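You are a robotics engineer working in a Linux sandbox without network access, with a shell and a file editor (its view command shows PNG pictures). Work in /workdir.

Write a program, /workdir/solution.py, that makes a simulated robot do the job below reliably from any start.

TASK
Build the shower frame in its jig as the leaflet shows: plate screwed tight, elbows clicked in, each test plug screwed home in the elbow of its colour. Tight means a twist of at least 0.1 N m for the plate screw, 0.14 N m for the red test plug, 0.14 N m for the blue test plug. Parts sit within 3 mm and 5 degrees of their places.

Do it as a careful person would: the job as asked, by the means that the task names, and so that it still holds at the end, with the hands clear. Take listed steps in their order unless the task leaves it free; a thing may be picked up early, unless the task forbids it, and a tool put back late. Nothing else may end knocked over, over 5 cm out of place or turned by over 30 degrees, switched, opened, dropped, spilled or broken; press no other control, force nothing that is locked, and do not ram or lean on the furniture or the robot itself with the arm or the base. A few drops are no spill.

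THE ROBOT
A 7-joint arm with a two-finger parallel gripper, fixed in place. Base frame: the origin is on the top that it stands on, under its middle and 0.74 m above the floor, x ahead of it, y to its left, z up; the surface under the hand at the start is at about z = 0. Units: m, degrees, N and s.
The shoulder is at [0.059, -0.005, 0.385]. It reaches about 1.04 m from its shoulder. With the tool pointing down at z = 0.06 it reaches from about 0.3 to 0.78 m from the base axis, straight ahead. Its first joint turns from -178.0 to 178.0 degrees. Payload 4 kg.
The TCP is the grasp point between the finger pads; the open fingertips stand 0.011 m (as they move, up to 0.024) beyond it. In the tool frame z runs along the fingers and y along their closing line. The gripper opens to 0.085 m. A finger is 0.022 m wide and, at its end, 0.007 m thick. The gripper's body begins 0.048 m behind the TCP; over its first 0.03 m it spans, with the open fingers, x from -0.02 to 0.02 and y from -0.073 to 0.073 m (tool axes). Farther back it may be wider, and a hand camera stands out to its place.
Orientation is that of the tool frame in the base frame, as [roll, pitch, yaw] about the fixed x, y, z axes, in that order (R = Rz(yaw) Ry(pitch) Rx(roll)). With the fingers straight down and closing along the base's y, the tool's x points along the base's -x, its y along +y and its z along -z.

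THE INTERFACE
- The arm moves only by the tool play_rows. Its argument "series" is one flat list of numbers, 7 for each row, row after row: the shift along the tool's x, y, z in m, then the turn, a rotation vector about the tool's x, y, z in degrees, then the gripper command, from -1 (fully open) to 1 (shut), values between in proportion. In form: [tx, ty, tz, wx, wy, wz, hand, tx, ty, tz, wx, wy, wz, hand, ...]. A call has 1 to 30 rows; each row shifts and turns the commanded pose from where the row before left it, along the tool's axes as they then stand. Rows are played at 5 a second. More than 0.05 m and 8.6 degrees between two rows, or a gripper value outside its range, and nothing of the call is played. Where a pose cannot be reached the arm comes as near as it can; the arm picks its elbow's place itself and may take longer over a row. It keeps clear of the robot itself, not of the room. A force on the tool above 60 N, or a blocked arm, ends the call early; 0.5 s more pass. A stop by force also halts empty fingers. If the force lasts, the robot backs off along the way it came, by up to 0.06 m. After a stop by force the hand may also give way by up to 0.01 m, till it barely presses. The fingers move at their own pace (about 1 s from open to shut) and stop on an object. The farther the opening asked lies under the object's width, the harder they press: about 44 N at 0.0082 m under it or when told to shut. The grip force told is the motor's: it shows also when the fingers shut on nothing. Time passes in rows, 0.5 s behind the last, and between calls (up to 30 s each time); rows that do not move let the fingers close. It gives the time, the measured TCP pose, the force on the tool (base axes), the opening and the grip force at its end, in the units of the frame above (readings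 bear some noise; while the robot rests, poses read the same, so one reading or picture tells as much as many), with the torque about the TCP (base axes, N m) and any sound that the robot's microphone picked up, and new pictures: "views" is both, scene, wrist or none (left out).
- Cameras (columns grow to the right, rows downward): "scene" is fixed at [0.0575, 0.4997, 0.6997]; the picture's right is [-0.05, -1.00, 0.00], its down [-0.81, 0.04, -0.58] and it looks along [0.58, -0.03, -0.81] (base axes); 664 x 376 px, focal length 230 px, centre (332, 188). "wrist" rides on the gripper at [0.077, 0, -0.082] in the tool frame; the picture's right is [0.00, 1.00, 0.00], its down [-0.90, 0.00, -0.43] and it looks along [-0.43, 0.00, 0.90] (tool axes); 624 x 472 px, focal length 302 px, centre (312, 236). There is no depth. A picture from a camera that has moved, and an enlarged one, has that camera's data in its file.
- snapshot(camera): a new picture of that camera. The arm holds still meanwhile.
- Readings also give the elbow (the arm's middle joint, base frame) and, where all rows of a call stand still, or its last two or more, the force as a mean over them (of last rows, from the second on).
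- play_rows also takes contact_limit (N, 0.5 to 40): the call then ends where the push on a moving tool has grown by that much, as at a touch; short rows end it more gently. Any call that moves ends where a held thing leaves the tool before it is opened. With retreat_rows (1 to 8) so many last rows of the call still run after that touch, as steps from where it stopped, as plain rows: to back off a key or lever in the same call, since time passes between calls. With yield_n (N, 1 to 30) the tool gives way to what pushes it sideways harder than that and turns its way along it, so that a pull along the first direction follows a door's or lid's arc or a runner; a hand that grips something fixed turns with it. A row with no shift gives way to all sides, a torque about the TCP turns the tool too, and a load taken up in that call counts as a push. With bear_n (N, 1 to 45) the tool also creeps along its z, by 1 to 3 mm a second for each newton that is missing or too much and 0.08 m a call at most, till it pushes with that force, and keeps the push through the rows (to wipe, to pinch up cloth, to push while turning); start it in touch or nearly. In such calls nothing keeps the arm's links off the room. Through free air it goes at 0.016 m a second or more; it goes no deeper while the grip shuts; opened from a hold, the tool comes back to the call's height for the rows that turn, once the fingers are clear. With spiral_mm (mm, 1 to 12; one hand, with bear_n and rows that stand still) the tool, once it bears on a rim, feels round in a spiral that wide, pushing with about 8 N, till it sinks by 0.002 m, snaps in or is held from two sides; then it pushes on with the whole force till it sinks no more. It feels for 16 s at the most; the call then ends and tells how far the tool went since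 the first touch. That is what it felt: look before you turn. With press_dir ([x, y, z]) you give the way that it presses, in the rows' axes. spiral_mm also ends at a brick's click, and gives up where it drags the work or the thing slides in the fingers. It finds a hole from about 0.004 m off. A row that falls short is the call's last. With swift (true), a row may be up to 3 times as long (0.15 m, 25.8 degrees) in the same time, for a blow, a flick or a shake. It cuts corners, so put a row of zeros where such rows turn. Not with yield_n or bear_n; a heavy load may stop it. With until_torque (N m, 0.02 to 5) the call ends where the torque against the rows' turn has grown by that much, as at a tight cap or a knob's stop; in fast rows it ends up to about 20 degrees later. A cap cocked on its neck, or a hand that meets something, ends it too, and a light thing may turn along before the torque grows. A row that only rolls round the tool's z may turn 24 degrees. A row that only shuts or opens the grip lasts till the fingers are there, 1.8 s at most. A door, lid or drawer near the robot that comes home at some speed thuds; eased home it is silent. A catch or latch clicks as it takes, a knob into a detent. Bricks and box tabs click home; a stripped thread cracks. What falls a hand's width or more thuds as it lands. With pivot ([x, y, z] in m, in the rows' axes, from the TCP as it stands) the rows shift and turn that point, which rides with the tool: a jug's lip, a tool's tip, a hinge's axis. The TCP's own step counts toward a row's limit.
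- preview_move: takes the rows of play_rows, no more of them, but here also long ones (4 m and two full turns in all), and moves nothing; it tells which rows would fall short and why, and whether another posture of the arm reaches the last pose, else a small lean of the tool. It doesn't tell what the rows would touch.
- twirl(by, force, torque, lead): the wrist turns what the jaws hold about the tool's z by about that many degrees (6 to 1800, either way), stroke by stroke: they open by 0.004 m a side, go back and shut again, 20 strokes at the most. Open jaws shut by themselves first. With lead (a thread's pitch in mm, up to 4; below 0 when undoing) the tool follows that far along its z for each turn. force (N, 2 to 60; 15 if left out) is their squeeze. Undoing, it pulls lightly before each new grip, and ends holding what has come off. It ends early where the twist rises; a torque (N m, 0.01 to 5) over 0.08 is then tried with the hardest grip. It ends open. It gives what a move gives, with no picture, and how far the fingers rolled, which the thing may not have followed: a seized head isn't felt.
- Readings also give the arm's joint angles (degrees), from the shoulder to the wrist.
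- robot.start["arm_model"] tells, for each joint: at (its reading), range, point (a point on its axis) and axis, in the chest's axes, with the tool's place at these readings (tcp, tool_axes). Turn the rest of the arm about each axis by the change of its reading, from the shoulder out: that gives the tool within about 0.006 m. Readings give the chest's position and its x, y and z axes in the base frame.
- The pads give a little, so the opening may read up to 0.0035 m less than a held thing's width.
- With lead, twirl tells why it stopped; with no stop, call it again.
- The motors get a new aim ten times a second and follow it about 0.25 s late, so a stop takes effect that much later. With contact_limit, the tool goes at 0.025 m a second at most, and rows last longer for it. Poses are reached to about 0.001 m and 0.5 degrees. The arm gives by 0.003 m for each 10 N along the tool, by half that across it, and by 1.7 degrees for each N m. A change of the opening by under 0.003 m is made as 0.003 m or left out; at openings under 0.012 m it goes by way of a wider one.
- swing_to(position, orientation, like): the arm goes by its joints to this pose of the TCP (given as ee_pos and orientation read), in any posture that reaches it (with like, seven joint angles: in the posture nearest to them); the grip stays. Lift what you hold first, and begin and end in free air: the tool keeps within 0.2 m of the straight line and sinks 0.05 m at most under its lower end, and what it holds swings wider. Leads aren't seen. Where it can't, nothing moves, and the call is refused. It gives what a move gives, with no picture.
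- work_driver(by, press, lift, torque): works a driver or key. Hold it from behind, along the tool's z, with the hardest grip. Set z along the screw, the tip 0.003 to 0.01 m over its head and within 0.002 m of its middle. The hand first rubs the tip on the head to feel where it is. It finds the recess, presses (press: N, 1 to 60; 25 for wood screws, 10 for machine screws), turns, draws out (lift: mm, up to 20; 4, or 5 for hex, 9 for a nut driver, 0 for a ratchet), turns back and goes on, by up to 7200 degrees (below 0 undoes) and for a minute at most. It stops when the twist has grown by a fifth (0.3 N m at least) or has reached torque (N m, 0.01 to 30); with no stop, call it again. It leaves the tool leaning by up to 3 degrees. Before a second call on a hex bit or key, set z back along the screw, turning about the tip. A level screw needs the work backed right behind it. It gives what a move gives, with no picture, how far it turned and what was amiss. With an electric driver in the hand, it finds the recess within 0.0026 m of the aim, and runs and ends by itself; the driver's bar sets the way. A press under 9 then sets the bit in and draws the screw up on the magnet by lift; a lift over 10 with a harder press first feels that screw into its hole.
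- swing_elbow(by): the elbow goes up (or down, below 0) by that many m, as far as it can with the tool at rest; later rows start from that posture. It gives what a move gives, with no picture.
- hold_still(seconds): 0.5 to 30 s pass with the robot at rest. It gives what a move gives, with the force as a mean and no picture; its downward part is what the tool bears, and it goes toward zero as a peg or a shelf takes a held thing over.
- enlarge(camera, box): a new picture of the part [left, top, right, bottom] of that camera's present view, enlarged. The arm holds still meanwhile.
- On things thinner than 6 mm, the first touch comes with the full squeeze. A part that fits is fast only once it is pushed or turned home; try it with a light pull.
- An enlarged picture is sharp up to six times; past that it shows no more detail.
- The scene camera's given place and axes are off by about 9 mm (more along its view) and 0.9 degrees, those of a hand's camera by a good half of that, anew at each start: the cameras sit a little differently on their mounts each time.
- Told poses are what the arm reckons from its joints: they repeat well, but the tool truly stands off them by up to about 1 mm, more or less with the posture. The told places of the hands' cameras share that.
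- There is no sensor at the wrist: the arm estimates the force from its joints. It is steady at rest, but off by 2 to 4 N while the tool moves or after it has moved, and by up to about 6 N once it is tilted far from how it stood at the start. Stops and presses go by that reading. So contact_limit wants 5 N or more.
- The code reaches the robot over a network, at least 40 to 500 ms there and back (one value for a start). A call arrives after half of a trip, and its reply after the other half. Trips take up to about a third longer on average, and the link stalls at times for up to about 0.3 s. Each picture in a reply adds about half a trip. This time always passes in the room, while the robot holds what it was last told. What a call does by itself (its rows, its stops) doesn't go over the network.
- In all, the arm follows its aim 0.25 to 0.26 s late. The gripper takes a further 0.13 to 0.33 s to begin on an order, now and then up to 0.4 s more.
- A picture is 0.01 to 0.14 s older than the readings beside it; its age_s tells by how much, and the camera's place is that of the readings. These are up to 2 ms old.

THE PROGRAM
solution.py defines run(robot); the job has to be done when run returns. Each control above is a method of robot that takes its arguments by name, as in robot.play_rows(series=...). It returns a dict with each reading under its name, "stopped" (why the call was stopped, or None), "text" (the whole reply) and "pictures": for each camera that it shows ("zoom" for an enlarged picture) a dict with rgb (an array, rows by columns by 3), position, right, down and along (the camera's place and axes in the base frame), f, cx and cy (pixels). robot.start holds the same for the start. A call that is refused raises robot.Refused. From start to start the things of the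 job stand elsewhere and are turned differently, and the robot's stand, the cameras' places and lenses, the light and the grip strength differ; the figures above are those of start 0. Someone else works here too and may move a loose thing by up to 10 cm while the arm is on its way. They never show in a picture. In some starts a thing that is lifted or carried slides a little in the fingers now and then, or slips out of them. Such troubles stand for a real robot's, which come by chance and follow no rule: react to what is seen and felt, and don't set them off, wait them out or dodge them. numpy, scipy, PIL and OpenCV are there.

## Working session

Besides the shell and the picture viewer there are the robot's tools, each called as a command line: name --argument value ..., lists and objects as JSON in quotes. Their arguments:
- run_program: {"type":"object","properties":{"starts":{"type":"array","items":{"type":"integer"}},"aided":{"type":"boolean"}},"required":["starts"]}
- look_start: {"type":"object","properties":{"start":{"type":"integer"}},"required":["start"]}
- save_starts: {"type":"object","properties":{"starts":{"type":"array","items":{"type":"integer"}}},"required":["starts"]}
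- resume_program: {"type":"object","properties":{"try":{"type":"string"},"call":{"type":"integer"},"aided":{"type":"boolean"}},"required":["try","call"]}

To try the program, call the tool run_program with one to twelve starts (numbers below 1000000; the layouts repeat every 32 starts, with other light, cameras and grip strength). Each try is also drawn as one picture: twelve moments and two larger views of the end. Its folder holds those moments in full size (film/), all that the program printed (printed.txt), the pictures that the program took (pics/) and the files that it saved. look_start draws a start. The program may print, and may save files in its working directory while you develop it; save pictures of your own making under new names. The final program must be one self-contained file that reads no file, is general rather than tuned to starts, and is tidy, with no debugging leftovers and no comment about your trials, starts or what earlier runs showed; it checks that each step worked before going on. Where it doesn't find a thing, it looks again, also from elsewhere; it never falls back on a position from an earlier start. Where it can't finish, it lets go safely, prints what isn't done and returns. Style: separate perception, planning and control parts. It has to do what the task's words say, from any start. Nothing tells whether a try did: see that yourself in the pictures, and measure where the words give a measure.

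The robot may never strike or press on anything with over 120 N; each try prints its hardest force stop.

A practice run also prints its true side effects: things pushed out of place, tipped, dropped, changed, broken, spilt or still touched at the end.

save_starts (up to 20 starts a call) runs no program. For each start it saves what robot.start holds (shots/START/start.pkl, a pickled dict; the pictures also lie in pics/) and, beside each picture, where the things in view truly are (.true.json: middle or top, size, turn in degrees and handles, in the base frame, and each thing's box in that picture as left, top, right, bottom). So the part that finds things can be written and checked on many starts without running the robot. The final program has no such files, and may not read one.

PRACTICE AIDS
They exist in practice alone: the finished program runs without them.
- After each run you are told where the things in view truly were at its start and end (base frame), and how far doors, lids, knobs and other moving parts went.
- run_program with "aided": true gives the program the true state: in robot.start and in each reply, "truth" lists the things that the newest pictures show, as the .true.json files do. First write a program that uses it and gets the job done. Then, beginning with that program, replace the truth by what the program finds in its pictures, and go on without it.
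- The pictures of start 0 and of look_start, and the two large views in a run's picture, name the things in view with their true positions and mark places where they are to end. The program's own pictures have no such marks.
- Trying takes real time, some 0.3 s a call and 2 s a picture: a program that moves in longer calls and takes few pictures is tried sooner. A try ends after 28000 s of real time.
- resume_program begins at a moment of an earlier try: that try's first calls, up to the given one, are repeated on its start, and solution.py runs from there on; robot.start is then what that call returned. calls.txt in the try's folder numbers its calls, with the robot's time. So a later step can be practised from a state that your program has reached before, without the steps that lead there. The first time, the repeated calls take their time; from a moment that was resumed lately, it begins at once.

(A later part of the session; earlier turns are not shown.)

```bash
cd /workdir && ls && wc -l src/*.py dev/*.py && cat dev/hook.py && cat dev/build.py && cat dev/e13.py
```

```text
dev
pics
runs
shots
solution.py
src
start0
   205 src/10_geometry.py
   159 src/20_parts.py
    50 src/22_patterns.py
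   226 src/30_perception.py
   114 src/32_finding.py
    94 src/34_scene.py
   246 src/40_planning.py
    64 src/42_grasps.py
    93 src/50_control.py
   302 src/60_skills.py
   300 src/70_job.py
    28 dev/D.py
     6 dev/F.py
    40 dev/S.py
    62 dev/ba0.py
    11 dev/build.py
    13 dev/e1.py
    40 dev/e10.py
    34 dev/e11.py
    67 dev/e12.py
     4 dev/e13.py
    23 dev/e2.py
    30 dev/e3.py
    39 dev/e4.py
    24 dev/e5.py
    16 dev/e6.py
    18 dev/e7.py
    17 dev/e8.py
    28 dev/e9.py
    88 dev/hook.py
    35 dev/kin0.py
    51 dev/lib0.py
    62 dev/m1.py
    29 dev/m2.py
    33 dev/m3.py
    25 dev/m4.py
    15 dev/mont.py
    99 dev/p0.py
    16 dev/st.py
    18 dev/t1.py
    18 dev/t10.py
     7 dev/t11.py
    15 dev/t12.py
    11 dev/t13.py
     8 dev/t14.py
     5 dev/t15.py
    12 dev/t16.py
    10 dev/t17.py
    12 dev/t2.py
    12 dev/t3.py
    11 dev/t3b.py
    11 dev/t4.py
    26 dev/t5.py
    18 dev/t6.py
    15 dev/t7.py
    13 dev/t7b.py
    15 dev/t8.py
     4 dev/t9.py
  3047 total
# ---- development harness (never part of the final program)
import pickle, sys, traceback, os, time, base64, zlib
np.set_printoptions(suppress=True, linewidth=200, precision=2)
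RESUME = None
STOP = None
def log(*a):
    with open('log.txt', 'a') as f: print(*a, file=f)
def show(p):
    return f"({p[0,3]*1e3:.1f} {p[1,3]*1e3:.1f} {p[2,3]*1e3:.1f} y{heading(p[:3,0]):.2f} t{angle_between(p[:3,2],EZ):.1f})"
class Spy:
    def __init__(s, robot): s._r = robot; s.start = robot.start; s.Refused = robot.Refused; s.n = 0; s.truth = []
    def __getattr__(s, name):
        def f(**k):
            s.n += 1
            r = getattr(s._r, name)(**k)
            if r.get('truth'): s.truth = r['truth']
            if 'ee_pos' in r:
                o = {a: b for a, b in k.items() if a != 'series'}
                extra = [l for l in r['text'].splitlines() if l.split(':')[0] not in KNOWN]
                log(f"  #{s.n} {name} {len(k.get('series', []))//7} {o or ''} t{r['time_s']} {np.round(np.array(r['ee_pos'])*1e3,1).tolist()} {r['orientation']} F{r['force']} T{r['torque']} w{r['gripper_width']*1e3:.1f} g{r['gripper_force']:.0f} q{np.round(r['joint angles']).astype(int).tolist()} ez{r['elbow'][2]:.2f}", *extra)
            return r
        return f
KNOWN = {'stops so far','time_s','ee_pos','orientation','force','mean force','torque','gripper_width','gripper_force','joint angles','elbow','chest position','chest axes',"joints allow a turn about the tool's z of"}
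_fit = fit; FITS = [0]; B = [None]
def fit(shape, pose, views, slack, others=(), frame=None, free=False):
    r = _fit(shape, pose, views, slack, others, frame, free)
    who = sys._getframe(1).f_code.co_name
    if not free and (len(views) < 5 and who != '<genexpr>' or r.support > 0.5):
        name = ([t.name for t in B[0].scene.things if t.shape is shape] + ['?'])[0]
        d = inv(pose) @ r.pose; FITS[0] += 1
        if len(views) < 5 and r.support > 0.15 or who in ('refit', 'weigh_up'):
            log(f" fit{FITS[0]} {who} {name} s{r.support:.2f} n{r.count} {show(r.pose)} d{d[:3,3]*1e3}{np.degrees(rotvec(d))}")
            pickle.dump((name, pose, r.pose, [(v.picture, v.tool, v.opening, v.load and (v.load.thing.name, v.load.hold)) for v in views], B[0].camera.mount, slack, frame,
                         {t.name: t.pose for t in B[0].scene.things}), open(f'fit{FITS[0]:03d}.pkl', 'wb'))
    return r
_print = print
def print(*a): log('!!!', *a); _print(*a)
_same = looks_the_same
def looks_the_same(*a):
    r = _same(*a); log('  same', r); return r
_hunt = Looker.hunt; HUNTS = [0]
def hunt(s, thing):
    log(' hunt', thing.name, thing.pose is not None and show(thing.pose))
    if thing.pose is not None:
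        HUNTS[0] += 1; s.arm.grip(FULL_OPENING); at = thing.pose[:3, 3]
        V = [v for d in ((0.22, 0.36) if thing.size < 0.06 else (0.36,)) for v in s.views_round(at, d, 4)]
        pickle.dump((thing.name, thing.pose, [(v.picture, v.tool, v.opening) for v in V], s.camera.mount, {t.name: t.pose for t in s.scene.things},
                     s.scene.level, s.scene.bench_colour, s.arm.robot.truth), open(f'hunt{HUNTS[0]:02d}.pkl', 'wb'))
        log('  truth', *[f"{t['name']} {t['centre']} {t['yaw']} t{t['tilt']};" for t in s.arm.robot.truth if t['name'].split()[-1] in thing.name or 'tail' in t['name'] and 'elbow' in thing.name])
    _hunt(s, thing)
    log(' found', show(thing.pose))
Looker.hunt = hunt
def save_state(b, spy, i):
    st = dict(n=spy.n, i=i, mount=b.camera.mount, aim=b.arm.aim, order=b.arm.order, reach=b.reach.__dict__,
              things=[(t.name, t.pose, t.in_place) for t in b.scene.things], studs=[t.name for t in b.scene.studs],
              scene={k: getattr(b.scene, k) for k in ('level', 'bench_colour')}, lens=b.first_picture, specks=b.specks,
              load=b.load and (b.load.thing.name, b.load.hold, b.load.width),
              overview=[(v.picture, v.tool, v.opening) for v in b.overview])
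    pickle.dump(st, open(f'state{i:02d}.pkl', 'wb'))
def run(robot):
    spy = Spy(robot); first = 0
    if RESUME:
        st = pickle.load(open(RESUME, 'rb'))
        Reach.__init__ = lambda s, start: s.__dict__.update(st['reach'])
        spy.start = dict(robot.start, pictures={'wrist': st['lens']})
    b = B[0] = Builder(spy)
    if RESUME:
        spy.n, first = st['n'], st['i']; b.camera.mount, b.arm.aim, b.arm.order = st['mount'], st['aim'], st['order']
        by = {t.name: t for t in b.scene.things}
        for n, p, ip in st['things']: by[n].pose, by[n].in_place = p, ip
        b.scene.studs = [by[n] for n in st['studs']]; b.scene.__dict__.update(st['scene'])
        b.overview = [View(p, T, w, b.camera) for p, T, w in st['overview']]
        b.specks = st.get('specks', [])
        if st['load']: b.load = Load(by[st['load'][0]], *st['load'][1:])
    try:
        for i, (name, step) in enumerate(b.steps()):
            if i < first: continue
            if i: save_state(b, spy, i)
            if i == STOP: break
            log(f'=== {i} {name} (call {spy.n}, cpu {time.process_time():.0f})'); ok = b.attempt(name, step)
            log(f'  truth', *[f"{t['name']} {t['centre']} {t['yaw']} t{t['tilt']};" for t in spy.truth])
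            if not ok: raise Trouble('GAVE UP ' + name)
            if i == 0:
                pickle.dump([(v.picture, v.tool, v.opening) for v in b.overview], open('survey.pkl', 'wb'))
                log('level', b.scene.level, *[f'\n   {t.name} {show(t.pose) if t.pose is not None else None}' for t in b.scene.things])
        else: save_state(b, spy, i + 1)
    except Exception:
        save_state(b, spy, 99); log(traceback.format_exc()); print(traceback.format_exc().splitlines()[-1])
"""python dev/build.py [extra.py ...] [NAME=value ...]: src/*.py (+ extras) -> solution.py"""
import glob,sys,pickle
text=''.join(open(f).read() for f in sorted(glob.glob('/workdir/src/*.py')))
for f in sys.argv[1:]:
    if f.startswith('@'):
        run,i=f[1:].split(':'); d=glob.glob(f'/workdir/runs/{run}*')[0]; p=f'{d}/state{int(i):02d}.pkl'
        text+=f'\nRESUME={p!r}\n'; print('try',d.split('/')[-1],'call',pickle.load(open(p,'rb'))['n'])
    elif '=' in f: text+='\n'+f+'\n'
    else: text+='\n\n'+open(f).read()
open('/workdir/solution.py','w').write(text)
compile(text,'solution.py','exec')
_steps = Builder.steps
def steps(self):
    s = _steps(self); return [('x', None)] * 11 + s[8:]
Builder.steps = steps
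```

```bash
cd /workdir && cat src/70_job.py
```

```text
# =============================================================================
# The job, in the leaflet's order
# =============================================================================

SCREW_TWIST, PLUG_TWIST = 0.1, 0.4


def either_way(pose):
    return [pose, pose @ turn(EZ, 180)]


def round_about(*radii):
    """Offsets at which to try for a hole: the middle, and then rings round it."""
    return [(0, 0)] + [(radius * np.cos(angle), radius * np.sin(angle)) for ring, radius in enumerate(radii)
                       for angle in np.linspace(0, 2 * np.pi, 5 + 3 * ring)[:-1] + ring]


class Builder(Handler):
    """The steps of the job. Each starts with an empty hand and may be begun anew after a Trouble."""

    def install(self, thing, grasps, seats, guides, height, entry, tries, peeks=(), snug=None):
        """Takes a part to one of its seats() and sees that it sits there."""
        number = self.pick(thing, grasps, seats())
        self.line_up(lambda: seats()[number], height, guides, peeks)
        place = self.lower(seats()[number], entry, tries)
        if snug is not None:
            self.arm.move(shift(*snug) @ place @ inv(self.load.hold), 0.002)
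        self.let_go()
        thing.lost = not self.refit(thing, [self.sight(thing, self.arm.aim)], 4, 2)
        distance, angle = gap(thing.pose, place)
        if thing.lost or distance > 4 * MM or angle > 3:
            raise Trouble(f"the {thing.name} doesn't sit in its place")
        thing.pose = flat(*thing.pose[:2, 3], place[2, 3], heading(thing.pose[:3, 0]))

    def fit_stud(self, stud, side):
        jig = self.scene.jig
        self.install(stud, stud_grasps(), lambda: either_way(jig.pose @ shift(0, side * 135 * MM, 15 * MM)),
                     [jig], 0.04, 0.022, round_about(1.5), [jig.pose[:3, 1] * -side * 0.065 + (0, 0, 0.015)],
                     snug=jig.pose[:3, :3] @ (1.6, 1.6, 0) * MM)

    def fit_noggin(self, noggin, side):
        scene = self.scene

        def seats():
            ends = []
            for stud in scene.studs:
                far = np.sign(stud.pose[:3, 0] @ scene.jig.pose[:3, 0])
                ends.append(apply(stud.pose, (far * side * 60 * MM, 0, 31 * MM)))
            return either_way(flat(*np.mean(ends, axis=0), heading(ends[1] - ends[0])))

        tries = [(x, 0) for x in (0, 0.6, -0.6, 1.2, -1.2, 1.8, -1.8)]
        peeks = [scene.jig.pose[:3, 1] * s * 0.09 + (0, 0, 0.03) for s in SIDES]
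        self.install(noggin, noggin_grasps(), seats, scene.studs, 0.045, 0.035, tries, peeks)

    def plate_seat(self):
        scene = self.scene
        return min(either_way(scene.drilled_noggin.pose @ shift(z=32 * MM)),
                   key=lambda pose: pose[:3, 0] @ scene.jig.pose[:3, 1])

    def fit_plate(self):
        scene = self.scene
        self.install(scene.plate, plate_grasps(), lambda: [self.plate_seat()], [scene.drilled_noggin], 0.02, 0.005,
                     [(0, 0)], [scene.jig.pose[:3, 0] * -0.06 + (0, 0, 0.03)])

    def square_plate(self):
        """Sees that the loose plate lies square over its holes; if it doesn't, shuts the fingers on it once."""
        scene, arm = self.scene, self.arm
        for _ in range(3):
            views = [self.look_down_at(scene.plate.middle, 0.22)]
            if not (self.refit(scene.drilled_noggin, views, 2, 0) and self.refit(scene.plate, views, 4, 0)):
                views += self.views_round(scene.plate.middle, 0.25)
                if not (self.refit(scene.drilled_noggin, views, 3, 0) and self.refit(scene.plate, views, 9, 0)):
                    raise Trouble("the mixer plate doesn't show on its noggin")
            seat = self.plate_seat()
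            distance, angle = gap(scene.plate.pose, seat)
            if distance < 1.3 * MM and angle < 0.9:
                return
            square = min((seat @ grasp.tool for grasp in pinches([(0, 0, 3, 0, 0)], 52)), key=self.reach.strain)
            tool = shift(*seat[:3, 0] * (inv(seat) @ scene.plate.pose)[0, 3]) @ square
            arm.grip(66 * MM)
            self.travel(shift(z=0.03) @ tool)
            arm.settle(shift(z=0.02) @ tool)
            if arm.move(tool, 0.004, contact_limit=8):
                arm.grip(0)
                arm.move(square, 0.001, rest=1)
                arm.grip(66 * MM)
            arm.move(shift(z=0.04) @ arm.aim, 0.015)
        if distance > 2.5 * MM or angle > 2:
            raise Trouble("the mixer plate lies askew")

    def stand_screw(self, screw):
        """Takes a lying screw slantwise and lets it down into a hole of the stand."""
        stand = self.scene.stand

        def seats():
            return [stand.pose @ flat(x * MM, 0, 28 * MM, yaw) for x in (-22, 22) for yaw in range(0, 360, 15)]

        if stand.pose is None or not self.refit(stand, [self.look_down_at(stand.middle, 0.18)], 4):
            self.hunt(stand)
        if not self.planner.can_take(screw, slanted_screw_grasps(), seats()):
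            spots = self.planner.clear_spots(screw, lying_screw, slanted_screw_grasps()[:1], stand.middle)
            self.set_down(spots[self.pick(screw, lying_screw_grasps(), spots, feel=True)])
        number = self.pick(screw, slanted_screw_grasps(), seats(), feel=True)
        self.line_up(lambda: seats()[number], 8 * MM, [stand])
        seat = seats()[number]
        tips = apply(seat @ inv(self.load.hold), hand_shape(0.011).probes)[:, 2].min() - stand.pose[2, 3] - 15 * MM
        self.lower(shift(z=-tips) @ seat, 6 * MM + tips, round_about(1.6, 3), 6, 2.5 * MM)
        self.let_go(3 * MM)
        screw.pose = flat(*seat[:2, 3], stand.pose[2, 3] + 23 * MM, 0)

    def insert_screw(self, screw, side):
        """Takes a screw by way of the stand and lets it down through the plate into its insert."""
        if screw.pose is None or screw.lost:
            self.hunt(screw)
        if angle_between(screw.pose[:3, 2], EZ) > 30:
            self.stand_screw(screw)
        self.square_plate()
        mouth = self.plate_seat() @ shift(side * 25 * MM)
        found = fit(bore_shape(), mouth, [self.look_down_at(mouth[:3, 3], 0.15, 0.01)], (2 * MM, 2 * MM, 0, 0, 0, 0))
        if found.support < 0.4:
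            raise Trouble("the insert doesn't show through the plate's hole")
        seat = found.pose @ shift(z=9 * MM)
        screw.pose = flat(*screw.pose[:3, 3], heading(mouth[:3, 0]))
        self.pick(screw, upright_screw_grasps([90]), [seat], height=0.014)
        self.line_up(lambda: seat, 0.016, [])
        self.straighten((0, 0, -0.016))
        self.lower(seat, 0.014, round_about(1.4, 2.6), 6, 2.5 * MM)
        self.let_go(2 * MM, 0.016)
        screw.pose = seat
        if not self.refit(screw, [self.look_at(screw)], 1.5, 3):
            screw.lost = True
            raise Trouble(f"the {screw.name} doesn't stand in its insert")

    def hover_over(self, thing, opening, height, roll):
        """Brings the fingers over the axis of a screw or plug, turned back by roll for a stroke."""
        self.arm.grip(opening)
        self.travel(tool_down(thing.pose[:3, 3] + height * EZ, heading(thing.pose[:3, 3] - self.reach.shoulder) + roll))

    def tighten_screw(self, screw):
        """Turns a screw by its head till the pads slide round it. The fingertips must not rub on the plate."""
        arm, opening = self.arm, 15 * MM
        self.hover_over(screw, opening, 0.04, 110)
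        if not self.refit(screw, [self.look_at(screw)], 2, 3):
            raise Trouble(f"the {screw.name} doesn't show in its insert")
        yaw, plate = heading(arm.aim[:3, 0]), self.plate_seat()[2, 3] + 3 * MM
        arm.settle(tool_down((*screw.pose[:2, 3], screw.pose[2, 3] + 6 * MM + fingertip(opening)), yaw))
        arm.move(tool_down((*screw.pose[:2, 3], plate - 4 * MM + fingertip(opening)), yaw), 0.0015, contact_limit=6)
        touch = arm.pose[2, 3]
        if abs(touch - fingertip(opening) - plate) > 2 * MM:
            raise Trouble(f"the fingers don't get down round the {screw.name}")
        plate, before, stuck = touch - fingertip(opening), None, 0

        def stroke(degrees, rate, clear, **options):
            arm.move(tool_down((*screw.pose[:2, 3], touch + clear), yaw), 0.002, rest=1)
            arm.trust_readings()
            arm.grip(0)
            through = arm.roll(degrees, rate, **options)
            held = arm.opening > 9 * MM
            if not held:
                arm.move(shift(z=4 * MM) @ arm.aim, 0.002)
            arm.grip(opening)
            arm.roll(-((yaw - heading(arm.aim[:3, 0]) + 30) % 360 - 30), rest=1)
            return held, through

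        for _ in range(24):
            left = screw.pose[2, 3] - plate
            degrees = 225 if left > 1.3 * MM else 135
            held, _ = stroke(degrees, 22.5 if left > 1.3 * MM else 15,
                             max(left - 2.5 * MM, 0.45 * MM + min(degrees / 300 * MM, max(left, 0) + 0.3 * MM)))
            view = self.look_at(screw)
            if not self.refit(screw, [view], 0.4, 2):
                raise Trouble(f"the {screw.name} doesn't show in its insert")
            still = before is not None and looks_the_same(before, view, apply(screw.pose, (0, 0, 4 * MM)), 2.8 * MM)
            before, stuck = view, stuck + held if still else 0
            if stuck == 2:
                break
        if stuck < 2 or screw.pose[2, 3] - plate > 1.5 * MM:
            raise Trouble(f"the {screw.name} doesn't go home")
        felt = 0
        for _ in range(8):
            stroke(24, 3, 0.7 * MM)
            felt += stroke(20, 4, 0.7 * MM, until_torque=SCREW_TWIST) == (True, False)
            if felt == 2:
                return arm.move(shift(z=0.04) @ arm.aim, 0.01)
        raise Trouble(f"the {screw.name} is home, but its twist wasn't felt")

    def elbow_seat(self, colour):
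        scene = self.scene
        ring = apply(scene.plate.pose, ((75 if colour == "blue" else -75) * MM, 0, 3 * MM))
        clip = min(apply(scene.clip_noggin.pose, [(s * 75 * MM, 0, 0) for s in SIDES]),
                   key=lambda point: np.linalg.norm(point - ring))
        return flat(*ring, heading(clip - ring))

    def lay_elbow(self, colour):
        """Lays an elbow with its foot in the ring of its colour and its pipe in the clip."""
        scene = self.scene
        views = self.views_round(apply(self.elbow_seat(colour), (0.05, 0, 0)), 0.24, 2)
        for guide in (scene.plate, scene.clip_noggin):
            if not self.refit(guide, views, 4, 0):
                raise Trouble(f"the {guide.name} doesn't show in its place")
        self.install(scene.elbows[colour], elbow_grasps(), lambda: [shift(z=MM) @ self.elbow_seat(colour)], [],
                     0.03, 0.014, round_about(1.2))

    def click_in(self, colour, top):
        """Presses on an elbow's socket, or on the plug whose top is that high over its foot, till it snaps."""
        arm, elbow = self.arm, self.scene.elbows[colour]
        opening = 19 * MM if top < 45 * MM else 0
        yaw = heading(elbow.pose[:3, 3] - self.reach.shoulder) if opening else heading(self.scene.plugs[colour].pose[:3, 0]) + 90
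        tool = min(either_way(tool_down(elbow.pose[:3, 3] + (top + fingertip(opening)) * EZ, yaw)), key=self.reach.strain)
        arm.heard = []
        return self.press_down(tool, opening, (25, 35, 45, 45), lambda: "snap" in arm.heard)

    def fit_elbow(self, colour):
        self.lay_elbow(colour)
        if not self.click_in(colour, 40 * MM):
            raise Trouble(f"the {colour} elbow didn't click")

    def set_plug(self, colour):
        """Stands a plug in the thread of its elbow."""
        scene, plug, elbow = self.scene, self.scene.plugs[colour], self.scene.elbows[colour]
        if not self.refit(elbow, [self.look_down_at(elbow.pose[:3, 3] + 0.03 * EZ, 0.19)], 3, 0):
            raise Trouble(f"the {elbow.name} doesn't show in its place")
        seats = [flat(*elbow.pose[:2, 3], elbow.pose[2, 3] + 33 * MM, yaw) for yaw in range(0, 360, 30)]
        seat = seats[self.pick(plug, plug_grasps(), seats)]
        self.line_up(lambda: seat, 0.02, [])
        self.lower(seat, 0.011, round_about(1.2, 2.4), 6, 3.5 * MM)
        self.let_go()
        plug.lost = not self.refit(plug, [self.look_at(plug)], 1.5, 3)
        if plug.lost:
            raise Trouble(f"the {plug.name} doesn't stand in its elbow")

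    def tighten_plug(self, colour):
        """Turns a plug by the ends of its wing, bearing down a little, till it stops twice running."""
        arm, plug, elbow = self.arm, self.scene.plugs[colour], self.scene.elbows[colour]
        out, stops, opening = heading(plug.pose[:3, 3] - self.reach.shoulder), 0, 43 * MM
        arm.grip(opening)
        for _ in range(16):
            yaw = out + 50 + wrap(heading(plug.pose[:3, 1]) - out - 50, 180)
            tool = tool_down(plug.pose[:3, 3] + (11 * MM + fingertip(33 * MM)) * EZ, yaw)
            if gap(arm.aim, tool)[0] > 0.01:
                self.hover_over(plug, opening, 0.07, yaw - out)
            else:
                arm.roll(wrap(heading(arm.aim[:3, 0]) - out) - (yaw - out))
            if not self.refit(plug, [self.look_at(plug)], 1, 1.5):
                raise Trouble(f"the {plug.name} doesn't show in its elbow")
            arm.settle(tool_down((*plug.pose[:2, 3], tool[2, 3]), yaw))
            arm.grip(0)
            arm.move(shift(z=-2.5 * MM) @ arm.aim, 0.002)
            near_home = plug.pose[2, 3] - elbow.pose[2, 3] < 29.5 * MM
            through = arm.roll(40 if stops else 90 if near_home else 180, 4 if stops else 8 if near_home else 15,
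                               until_torque=PLUG_TWIST)
            turned = (yaw - heading(arm.pose[:3, 0]) + 20) % 360 - 20
            arm.grip(opening)
            plug.pose = plug.pose @ turn(EZ, -turned) @ shift(z=-turned / 360 * 1.8 * MM)
            stops = 0 if through else 1 if turned > 25 else stops + 1
            if stops == 3:
                break
        arm.move(shift(z=0.04) @ arm.aim, 0.01)
        if stops < 3 or not self.refit(plug, [self.look_at(plug)], 1, 2):
            raise Trouble(f"the {plug.name} doesn't go home")

    def steps(self):
        scene, partial = self.scene, functools.partial
        return [("survey of the bench", self.survey),
                *[(f"{name} stud in the jig", lambda i=i: self.fit_stud(scene.studs[i], SIDES[i]))
                  for i, name in enumerate(("right", "left"))],
                ("drilled noggin on the studs", partial(self.fit_noggin, scene.drilled_noggin, 1)),
                ("clip noggin on the studs", partial(self.fit_noggin, scene.clip_noggin, -1)),
                ("mixer plate on the drilled noggin", self.fit_plate),
                *[(f"{screw.name} in its insert", partial(self.insert_screw, screw, side))
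                  for screw, side in zip(scene.screws, SIDES)],
                ("mixer plate square", self.square_plate),
                *[(f"{screw.name} tight", partial(self.tighten_screw, screw)) for screw in scene.screws],
                *[(f"{colour} elbow clicked in", partial(self.fit_elbow, colour)) for colour in COLOURS],
                *[step for colour in COLOURS for step in (
                    (f"{colour} test plug in its elbow", partial(self.set_plug, colour)),
                    (f"{colour} test plug tight", partial(self.tighten_plug, colour)))]]

    def free_hand(self):
        """Puts down what the fingers hold, or else lets go and rises a little."""
        arm = self.arm
        if self.load:
            self.put_aside()
        elif arm.pose[2, 3] < 0.17:
            arm.grip(min(FULL_OPENING, max(arm.opening + 5 * MM, 15 * MM)))
            arm.move(shift(z=0.04) @ arm.aim, 0.01)

    def attempt(self, name, step):
        """Tries a step a few times. Tells whether it worked."""
        for tries in range(5):
            try:
                if tries:
                    self.free_hand()
                step()
                return True
            except (Trouble, self.arm.robot.Refused) as trouble:
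                print(f"{name}: {trouble}")
        return False
```

```bash
cd /workdir && cat src/50_control.py src/60_skills.py
```

```text
# =============================================================================
# Control: the arm, the fingers and the hand's camera
# =============================================================================

class Arm:
    """Turns poses into rows and keeps the newest readings."""

    def __init__(self, robot):
        self.robot = robot
        self.order, self.heard = -1.0, []
        self._note(robot.start)
        self.aim = self.pose

    def follow(self, poses, rest=0, **options):
        """Plays a row for each pose and then still rows. Tells whether the arm got through."""
        poses = list(poses)
        poses += (poses[-1:] or [self.aim]) * rest
        for first in range(0, len(poses), 30):
            series, chain = [], [self.aim]
            for pose in poses[first:first + 30]:
                step = inv(self.aim) @ pose
                along, about = step[:3, 3].round(4), np.degrees(rotvec(step)).round(2)
                self.aim = self.aim @ twist([*along, *np.radians(about)])
                series += [*along, *about, self.order]
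                chain.append(self.aim)
            self._note(self.robot.play_rows(series=[float(v) for v in series], **options))
            distance, angle = gap(self.aim, self.pose)
            if self.stopped or distance > 8 * MM or angle > 3:
                self.aim = self.pose if "measured one" in (self.stopped or "") else nearest_on(chain, self.pose)
                return False
        return True

    def move(self, goal, step=0.04, rest=0, **options):
        """Goes to a pose in a straight line."""
        return self.follow(paced([self.aim, goal], step), rest, **options)

    def roll(self, degrees, rate=22.5, rest=0, **options):
        """Turns the hand about its fingers, clockwise as seen from behind, by rate degrees a row at most."""
        count = max(1, int(np.ceil(abs(degrees) / rate)))
        return self.follow([self.aim @ turn(EZ, degrees * (i + 1) / count) for i in range(count)], rest, **options)

    def bear(self, force):
        """Pushes along the fingers with a force for a moment."""
        self.call("play_rows", series=[0, 0, 0, 0, 0, 0, self.order] * 7, bear_n=force)

    def trust_readings(self):
        """At rest in free air, draws the reckoned aim towards the pose that is read."""
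        share = np.clip(gap(self.aim, self.pose)[0] / (1.5 * MM), 0.25, 0.9)
        position = blend(self.aim, self.pose, share)[:3, 3]
        self.aim = blend(self.aim, self.pose, 0.3)
        self.aim[:3, 3] = position

    def settle(self, goal):
        """Goes to a pose in free air, a second time if it lands beside it."""
        for _ in range(3):
            self.move(goal, 0.008, rest=1)
            self.trust_readings()
            if np.hypot(*(goal - self.pose)[:2, 3]) < 0.7 * MM:
                return

    def grip(self, opening):
        order = float(np.clip(1 - 2 * opening / FULL_OPENING, -1, 1))
        if order != self.order or abs(opening - self.opening) > 2 * MM:
            self.order = order
            self.follow([], rest=1)

    def call(self, control, **arguments):
        """Uses a control that moves the arm by itself."""
        self._note(getattr(self.robot, control)(**arguments))
        self.aim = self.pose

    def picture(self, box=None):
        if box is None:
            return self.robot.snapshot(camera="wrist")["pictures"]["wrist"]
        return self.robot.enlarge(camera="wrist", box=box)["pictures"]["zoom"]

    def _note(self, reply):
        self.reply = reply
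        self.pose = shift(*reply["ee_pos"])
        self.pose[:3, :3] = Rotation.from_euler("xyz", reply["orientation"], degrees=True).as_matrix()
        self.opening = reply["gripper_width"]
        self.force = np.array(reply.get("mean force", reply["force"]))
        self.stopped = reply.get("stopped")
        self.heard += re.findall("[a-z]+", str(reply.get("heard", "")))


def nearest_on(chain, pose):
    """Where on a chain of commanded poses the arm has stopped, or its own pose if that is far off."""
    options = [blend(a, b, share) for a, b in zip(chain, chain[1:]) for share in np.linspace(0, 1, 9)]
    best = min(options, key=lambda option: np.dot(gap(option, pose), (1, MM)))
    return best if np.dot(gap(best, pose), (1, MM)) < 5 * MM else pose


# =============================================================================
# Skills: looking, finding, picking up and putting down
# =============================================================================

class Looker:
    """Takes the hand about by free ways and keeps the scene up to date."""

    def __init__(self, robot):
        self.arm, self.camera, self.scene = Arm(robot), Camera(), Scene()
        self.reach = Reach(robot.start)
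        self.planner = Planner(self.reach, self.scene)
        self.first_picture = robot.start["pictures"]["wrist"]
        self.load, self.overview, self.specks = None, [], []

    def travel(self, goal):
        """Takes the hand to a pose by a free way."""
        arm, posture = self.arm, self.reach.posture(self.arm.pose)
        if posture and not self.load and posture[1][2] - arm.reply["elbow"][2] > 0.05:
            arm.call("swing_elbow", by=float(posture[1][2] - arm.reply["elbow"][2]))
        for _ in range(3):
            joints = arm.reply["joint angles"]
            legs = self.planner.route(arm.aim, goal, arm.opening, self.load, joints[4] + joints[6])
            if arm.follow([pose for leg in legs for pose in paced(leg, 0.03 if self.load else 0.042)], rest=2):
                self.check_load()
                return arm.trust_readings()
            self.check_load()
        raise Trouble(f"the arm didn't get through: {arm.stopped or 'it fell short'}")

    def check_load(self):
        if self.load and self.arm.opening < self.load.width - min(4 * MM, self.load.width / 2):
            thing, hold, _ = self.load
            thing.pose, self.load = self.arm.pose @ hold, None
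            thing.pose[2, 3], thing.lost = self.scene.level, True
            raise Trouble(f"the {thing.name} has left the fingers")

    def look(self, point=None, radius=None):
        """A view from where the hand is, enlarged round a point if a radius is given."""
        state = self.arm.pose, self.arm.opening, self.camera, self.load
        box = radius and View(self.first_picture, *state).box_round(point + np.vstack([np.eye(3), -np.eye(3)]) * radius)
        return View(self.arm.picture(box), *state)

    def look_at(self, thing):
        """A view that is enlarged if the thing is small."""
        return self.look() if thing.size > 0.06 else self.look(thing.middle, thing.size / 2 + 8 * MM)

    def look_down_at(self, point, distance, radius=None):
        """A view from about straight over a point."""
        for spot in self.planner.viewpoints(point, distance, self.arm.aim, self.camera.mount):
            self.arm.grip(FULL_OPENING)
            self.travel(spot)
            return self.look(point, radius)
        raise Trouble("found no place to look from")

    def sweep(self, azimuths, roll, leans):
        for azimuth, lean in zip(azimuths, itertools.cycle(leans)):
            self.travel(self.reach.from_polar([0.36, azimuth, 0.36, roll, lean, -10]))
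            self.overview.append(self.look())

    def overlook(self):
        """Sweeps the camera over the whole bench, there and back."""
        scene, self.overview = self.scene, []
        self.arm.grip(FULL_OPENING)
        self.sweep((80, 50, 20, -10), 90, (18, 0))
        jig = scene.jig.pose
        if jig is None:
            matches = scene.chart(self.overview).match(scene.jig.pattern, scene.jig.yaws, scene.vacant, 1)
            jig = matches[0][1] if matches else np.eye(4)
        ahead = heading(jig[:3, 0])
        self.sweep(np.arange(-40, ahead - 71, -30), 90, (0,))
        self.sweep(np.linspace(ahead - 75, min(ahead + 78, 85), 6), -90, (-18, -18, 0, -18, -8, -8))

    def survey(self):
        """Calibrates the camera and finds the jig and the kit."""
        arm, scene = self.arm, self.scene
        arm.move(shift(z=max(0, 0.36 - arm.pose[2, 3])) @ arm.pose)
        self.overlook()
        scene.level = self.camera.calibrate(self.overview)
        chart = scene.chart(self.overview)
        if not scene.search(chart, scene.jig):
            raise Trouble("can't find the jig")
        for thing in scene.things:
            if thing.pattern and thing.pose is None:
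                scene.search(chart, thing)
        self.specks = scene.specks(chart)
        if all(stud.pose is not None for stud in scene.studs):
            scene.studs.sort(key=lambda stud: stud.pose[:3, 3] @ scene.jig.pose[:3, 1])

    def views_round(self, point, distance, count=3):
        """Views of a spot from a few sides."""
        views = []
        for spot in self.planner.viewpoints(point, distance, self.arm.aim, self.camera.mount):
            if len(views) < count and all(gap(spot, view.tool)[1] > 55 for view in views):
                self.travel(spot)
                views.append(self.look())
        return views

    def hunt(self, thing):
        """Looks for a thing round where it was last, and then all over the bench."""
        scene, last = self.scene, thing.pose
        thing.pose, thing.lost = None, False
        self.arm.grip(FULL_OPENING)
        if thing in scene.screws:
            return self.hunt_screw(thing, last)
        if last is not None:
            views = self.views_round(last[:3, 3], 0.36)
            if views and scene.search(scene.chart(views, last[:2, 3], (0.33, 0.33)), thing):
                return
        self.overlook()
        if not scene.search(scene.chart(self.overview), thing):
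            raise Trouble(f"can't find the {thing.name}")

    def hunt_screw(self, screw, last):
        """Takes a close look at one speck on the bench after another."""
        scene = self.scene

        def specks():
            if last is not None:
                yield from scene.specks(scene.chart(self.views_round(last[:3, 3], 0.27), last[:2, 3], (0.2, 0.2)))[:4]
            while self.specks:
                yield self.specks.pop(0)
            self.overlook()
            yield from scene.specks(scene.chart(self.overview))

        for point in specks():
            if scene.vacant(point[None, :2])[0] and scene.search_screw(screw, point, [self.look_down_at(point, 0.17, 0.025)]):
                return
        raise Trouble(f"can't find the {screw.name}")

    def refit(self, thing, views, reach, height=1.0, frame=None):
        """Corrects a thing's pose, which may be off by reach and height millimetres. Tells whether it showed."""
        others = self.scene.bodies(thing, self.load and self.load.thing)
        slack = (reach * MM, reach * MM, height * MM, 0, 0, min(15, np.degrees(2 * reach * MM / thing.size)))
        found = fit(thing.shape, thing.pose, views, slack, others, shift(*thing.middle) if frame is None else frame)
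        if found.support > thing.sure and found.count > 30:
            thing.pose = found.pose
            return True
        return False

    def sight(self, thing, tool):
        """Views a thing from near, if it can be done with the hand turned like the given tool pose."""
        distance, mount = 0.15 + 0.5 * thing.size, self.camera.mount
        spots = [shift(*(thing.middle - apply(tool, mount[:3, 3] + scale * distance * turn(EY, -22)[:3, 2]))) @ tool
                 for scale in (1, 1.15, 0.9, 1.4)]
        for spot in itertools.chain(spots, self.planner.viewpoints(thing.middle, distance, tool, mount)):
            if self.planner.is_free([spot, spot], 0.015, FULL_OPENING):
                self.arm.grip(FULL_OPENING)
                self.travel(spot)
                return self.look_at(thing)
        raise Trouble(f"found no place from which to look at the {thing.name}")


class Handler(Looker):
    """Picks things up and sets them down."""

    def approach(self, thing, grasps, seats):
        """Finds a thing and brings the open fingers over it. Returns the grasp, the seat and the height."""
        for _ in range(3):
            if thing.pose is None or thing.lost:
                self.hunt(thing)
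            thing.lost = True
            views = [self.sight(thing, thing.pose @ self.planner.choose(thing, grasps, seats)[0].tool)]
            if not self.refit(thing, views, 8, 1.5):
                continue
            grasp, seat, opening = self.planner.choose(thing, grasps, seats)
            tool = thing.pose @ grasp.tool
            rise = (apply(thing.pose, thing.shape.probes)[:, 2].max() + 0.012
                    - apply(tool, hand_shape(round(opening, 3)).probes)[:, 2].min())
            self.arm.grip(opening)
            self.travel(shift(z=rise) @ tool)
            if self.refit(thing, [self.look_at(thing)], 3):
                thing.lost = False
                return grasp, seat, rise
        raise Trouble(f"the {thing.name} isn't where it was seen")

    def pick(self, thing, grasps, seats, feel=False, height=0.012):
        """Takes a thing up so that it can go on one of the seats. Returns that seat's number.

        With feel, the fingertips go down till they touch what the thing lies on.
        """
        arm = self.arm
        grasp, seat, rise = self.approach(thing, grasps, seats)
        tool = thing.pose @ grasp.tool
        arm.settle(shift(z=rise) @ tool)
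        if arm.move(shift(z=4 * MM * feel) @ tool, 0.005, contact_limit=9) and feel:
            arm.move(shift(z=-3 * MM) @ tool, 0.0015, contact_limit=6)
            thing.pose[2, 3] += np.clip((arm.pose - tool)[2, 3], -1.5 * MM, 1.5 * MM)
        if (arm.pose - tool)[2, 3] > 3 * MM:
            raise Trouble(f"the fingers met something on their way down to the {thing.name}")
        self.lift(thing, grasp.width, height)
        return [other is seat for other in seats].index(True)

    def lift(self, thing, width, height=0.012):
        """Shuts the fingers on a thing, raises it a little and sees how it sits."""
        arm = self.arm
        arm.grip(0)
        if abs(arm.opening + 1.2 * MM - width) > 3 * MM:
            raise Trouble(f"the fingers closed to {arm.opening / MM:.0f} mm on the {thing.name}")
        self.load = Load(thing, inv(arm.pose) @ thing.pose, arm.opening)
        arm.move(shift(z=height) @ arm.aim, 0.008, rest=1)
        self.weigh_up(self.look_at_load())

    def look_at_load(self):
        self.check_load()
        self.load.thing.pose = self.arm.pose @ self.load.hold
        return self.look_at(self.load.thing)

    def weigh_up(self, view):
        """Sees how the load sits in the fingers, where it may have slid."""
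        thing, hold, width = self.load
        pads = view.tool @ shift(z=fingertip(view.opening) - min(0.01, width / 3))
        found = fit(thing.shape, view.tool @ hold, [view], (1 * MM, 1.5 * MM, 1 * MM, 1.5, 1.5, 1.5), frame=pads)
        slide = 2.5 * MM if thing.size < 0.03 else 12 * MM
        slid = fit(thing.shape, found.pose, [view], (slide, 1 * MM, slide, 1, 10, 1), frame=pads)
        found = slid if slid.support > found.support + (0.15 if thing.size < 0.03 else 0.03) else found
        if found.support < thing.sure:
            raise Trouble(f"can't make out the {thing.name} in the fingers")
        self.load = Load(thing, inv(view.tool) @ found.pose, width)

    def straighten(self, tip):
        """Takes a round load to hang along the fingers, its tip where it was seen, if it nearly does."""
        hold = self.load.hold
        if angle_between(hold[:3, 2], -EZ) < 4:
            straight = tool_down((0, 0, 0), heading(hold[:3, 0]))
            self.load = self.load._replace(hold=shift(*(apply(hold, tip) - apply(straight, tip))) @ straight)

    def line_up(self, seat, height, guides, peeks=()):
        """Brings the load to a height over seat(), which follows the guides as they are seen again."""
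        views = []
        for peek in peeks:
            spots = [shift(*np.multiply(peek, scale)) @ shift(z=height) @ seat() @ inv(self.load.hold)
                     for scale in (1, 0.7, 0.4)]
            for spot in [spot for spot in spots if self.planner.is_free([spot, spot], 0.015, self.arm.opening, self.load)][:1]:
                self.travel(spot)
                views.append(self.look())
        self.travel(shift(z=height) @ seat() @ inv(self.load.hold))
        views.append(self.look_at_load())
        self.weigh_up(views[-1])
        for guide in guides:
            self.refit(guide, views, 2, frame=seat() if len(guides) == 1 else None)

    def lower(self, seat, entry, offsets, force=10, above=1.5 * MM):
        """Sets the load on its seat, slowly from the entry height on. Returns the seat as it was felt.

        Where the load is pushed aside on its way it follows that push; where it meets a rim it tries beside it.
        """
        arm, offsets, followed = self.arm, list(offsets), 0
        place = seat @ shift(*(np.array(offsets.pop(0)) * MM))
        while True:
            tool = place @ inv(self.load.hold)
            arm.settle(shift(z=entry) @ tool)
            arm.move(shift(z=-2.5 * MM) @ tool, 0.002, contact_limit=force)
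            self.check_load()
            left = arm.pose @ self.load.hold - place
            if left[2, 3] < above:
                return place
            if np.hypot(*left[:2, 3]) > 0.9 * MM and followed < 3:
                place, followed = shift(*(1.3 * left[:2, 3])) @ place, followed + 1
            elif offsets:
                place = seat @ shift(*(np.array(offsets.pop(0)) * MM))
            else:
                raise Trouble(f"the {self.load.thing.name} stays {left[2, 3] / MM:.0f} mm over its seat")

    def let_go(self, spare=4 * MM, rise=0.05):
        """Opens the fingers and rises clear of the load."""
        arm, (thing, hold, _) = self.arm, self.load
        thing.pose, self.load = arm.pose @ hold, None
        arm.grip(min(FULL_OPENING, max(arm.opening + 2 * spare + 2 * MM, 13 * MM)))
        arm.move(shift(z=rise) @ arm.aim, 0.02, rest=1)

    def put_aside(self):
        """Sets the load down on free bench as it hangs, or stands it on its foot if it hangs nearly so."""
        thing, hold, width = self.load
        hanging = self.arm.pose @ hold
        tilt = np.eye(4) if angle_between(hanging[:3, 2], EZ) < 20 else shift(*-hanging[:3, 3]) @ hanging
        low = min(apply(tilt, thing.shape.probes)[:, 2].min(),
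                  apply(tilt @ inv(hold), hand_shape(round(width, 3), True).probes)[:, 2].min())
        spots = self.planner.clear_spots(thing, lambda x, y, z, yaw: flat(x, y, z - low, yaw) @ tilt,
                                         [Grasp(inv(hold), width, (), 0)], hanging[:3, 3])
        if not spots:
            raise Trouble(f"found no free place for the {thing.name}")
        self.set_down(spots[0])
        thing.lost = thing in self.scene.screws

    def set_down(self, spot):
        self.travel(shift(z=0.02) @ spot @ inv(self.load.hold))
        self.arm.move(shift(z=-4 * MM) @ spot @ inv(self.load.hold), 0.003, contact_limit=7)
        self.let_go()

    def press_down(self, tool, opening, forces, done):
        """Presses with the fingertips at a pose, harder and harder till done() tells that it is enough."""
        arm = self.arm
        arm.grip(opening)
        self.travel(shift(z=0.012) @ tool)
        if not arm.move(shift(z=-5 * MM) @ tool, 0.002, contact_limit=6):
            for force in forces:
                if not done():
                    arm.bear(force)
            arm.bear(2)
        arm.move(shift(z=0.04) @ arm.aim, 0.01)
        return done()
```

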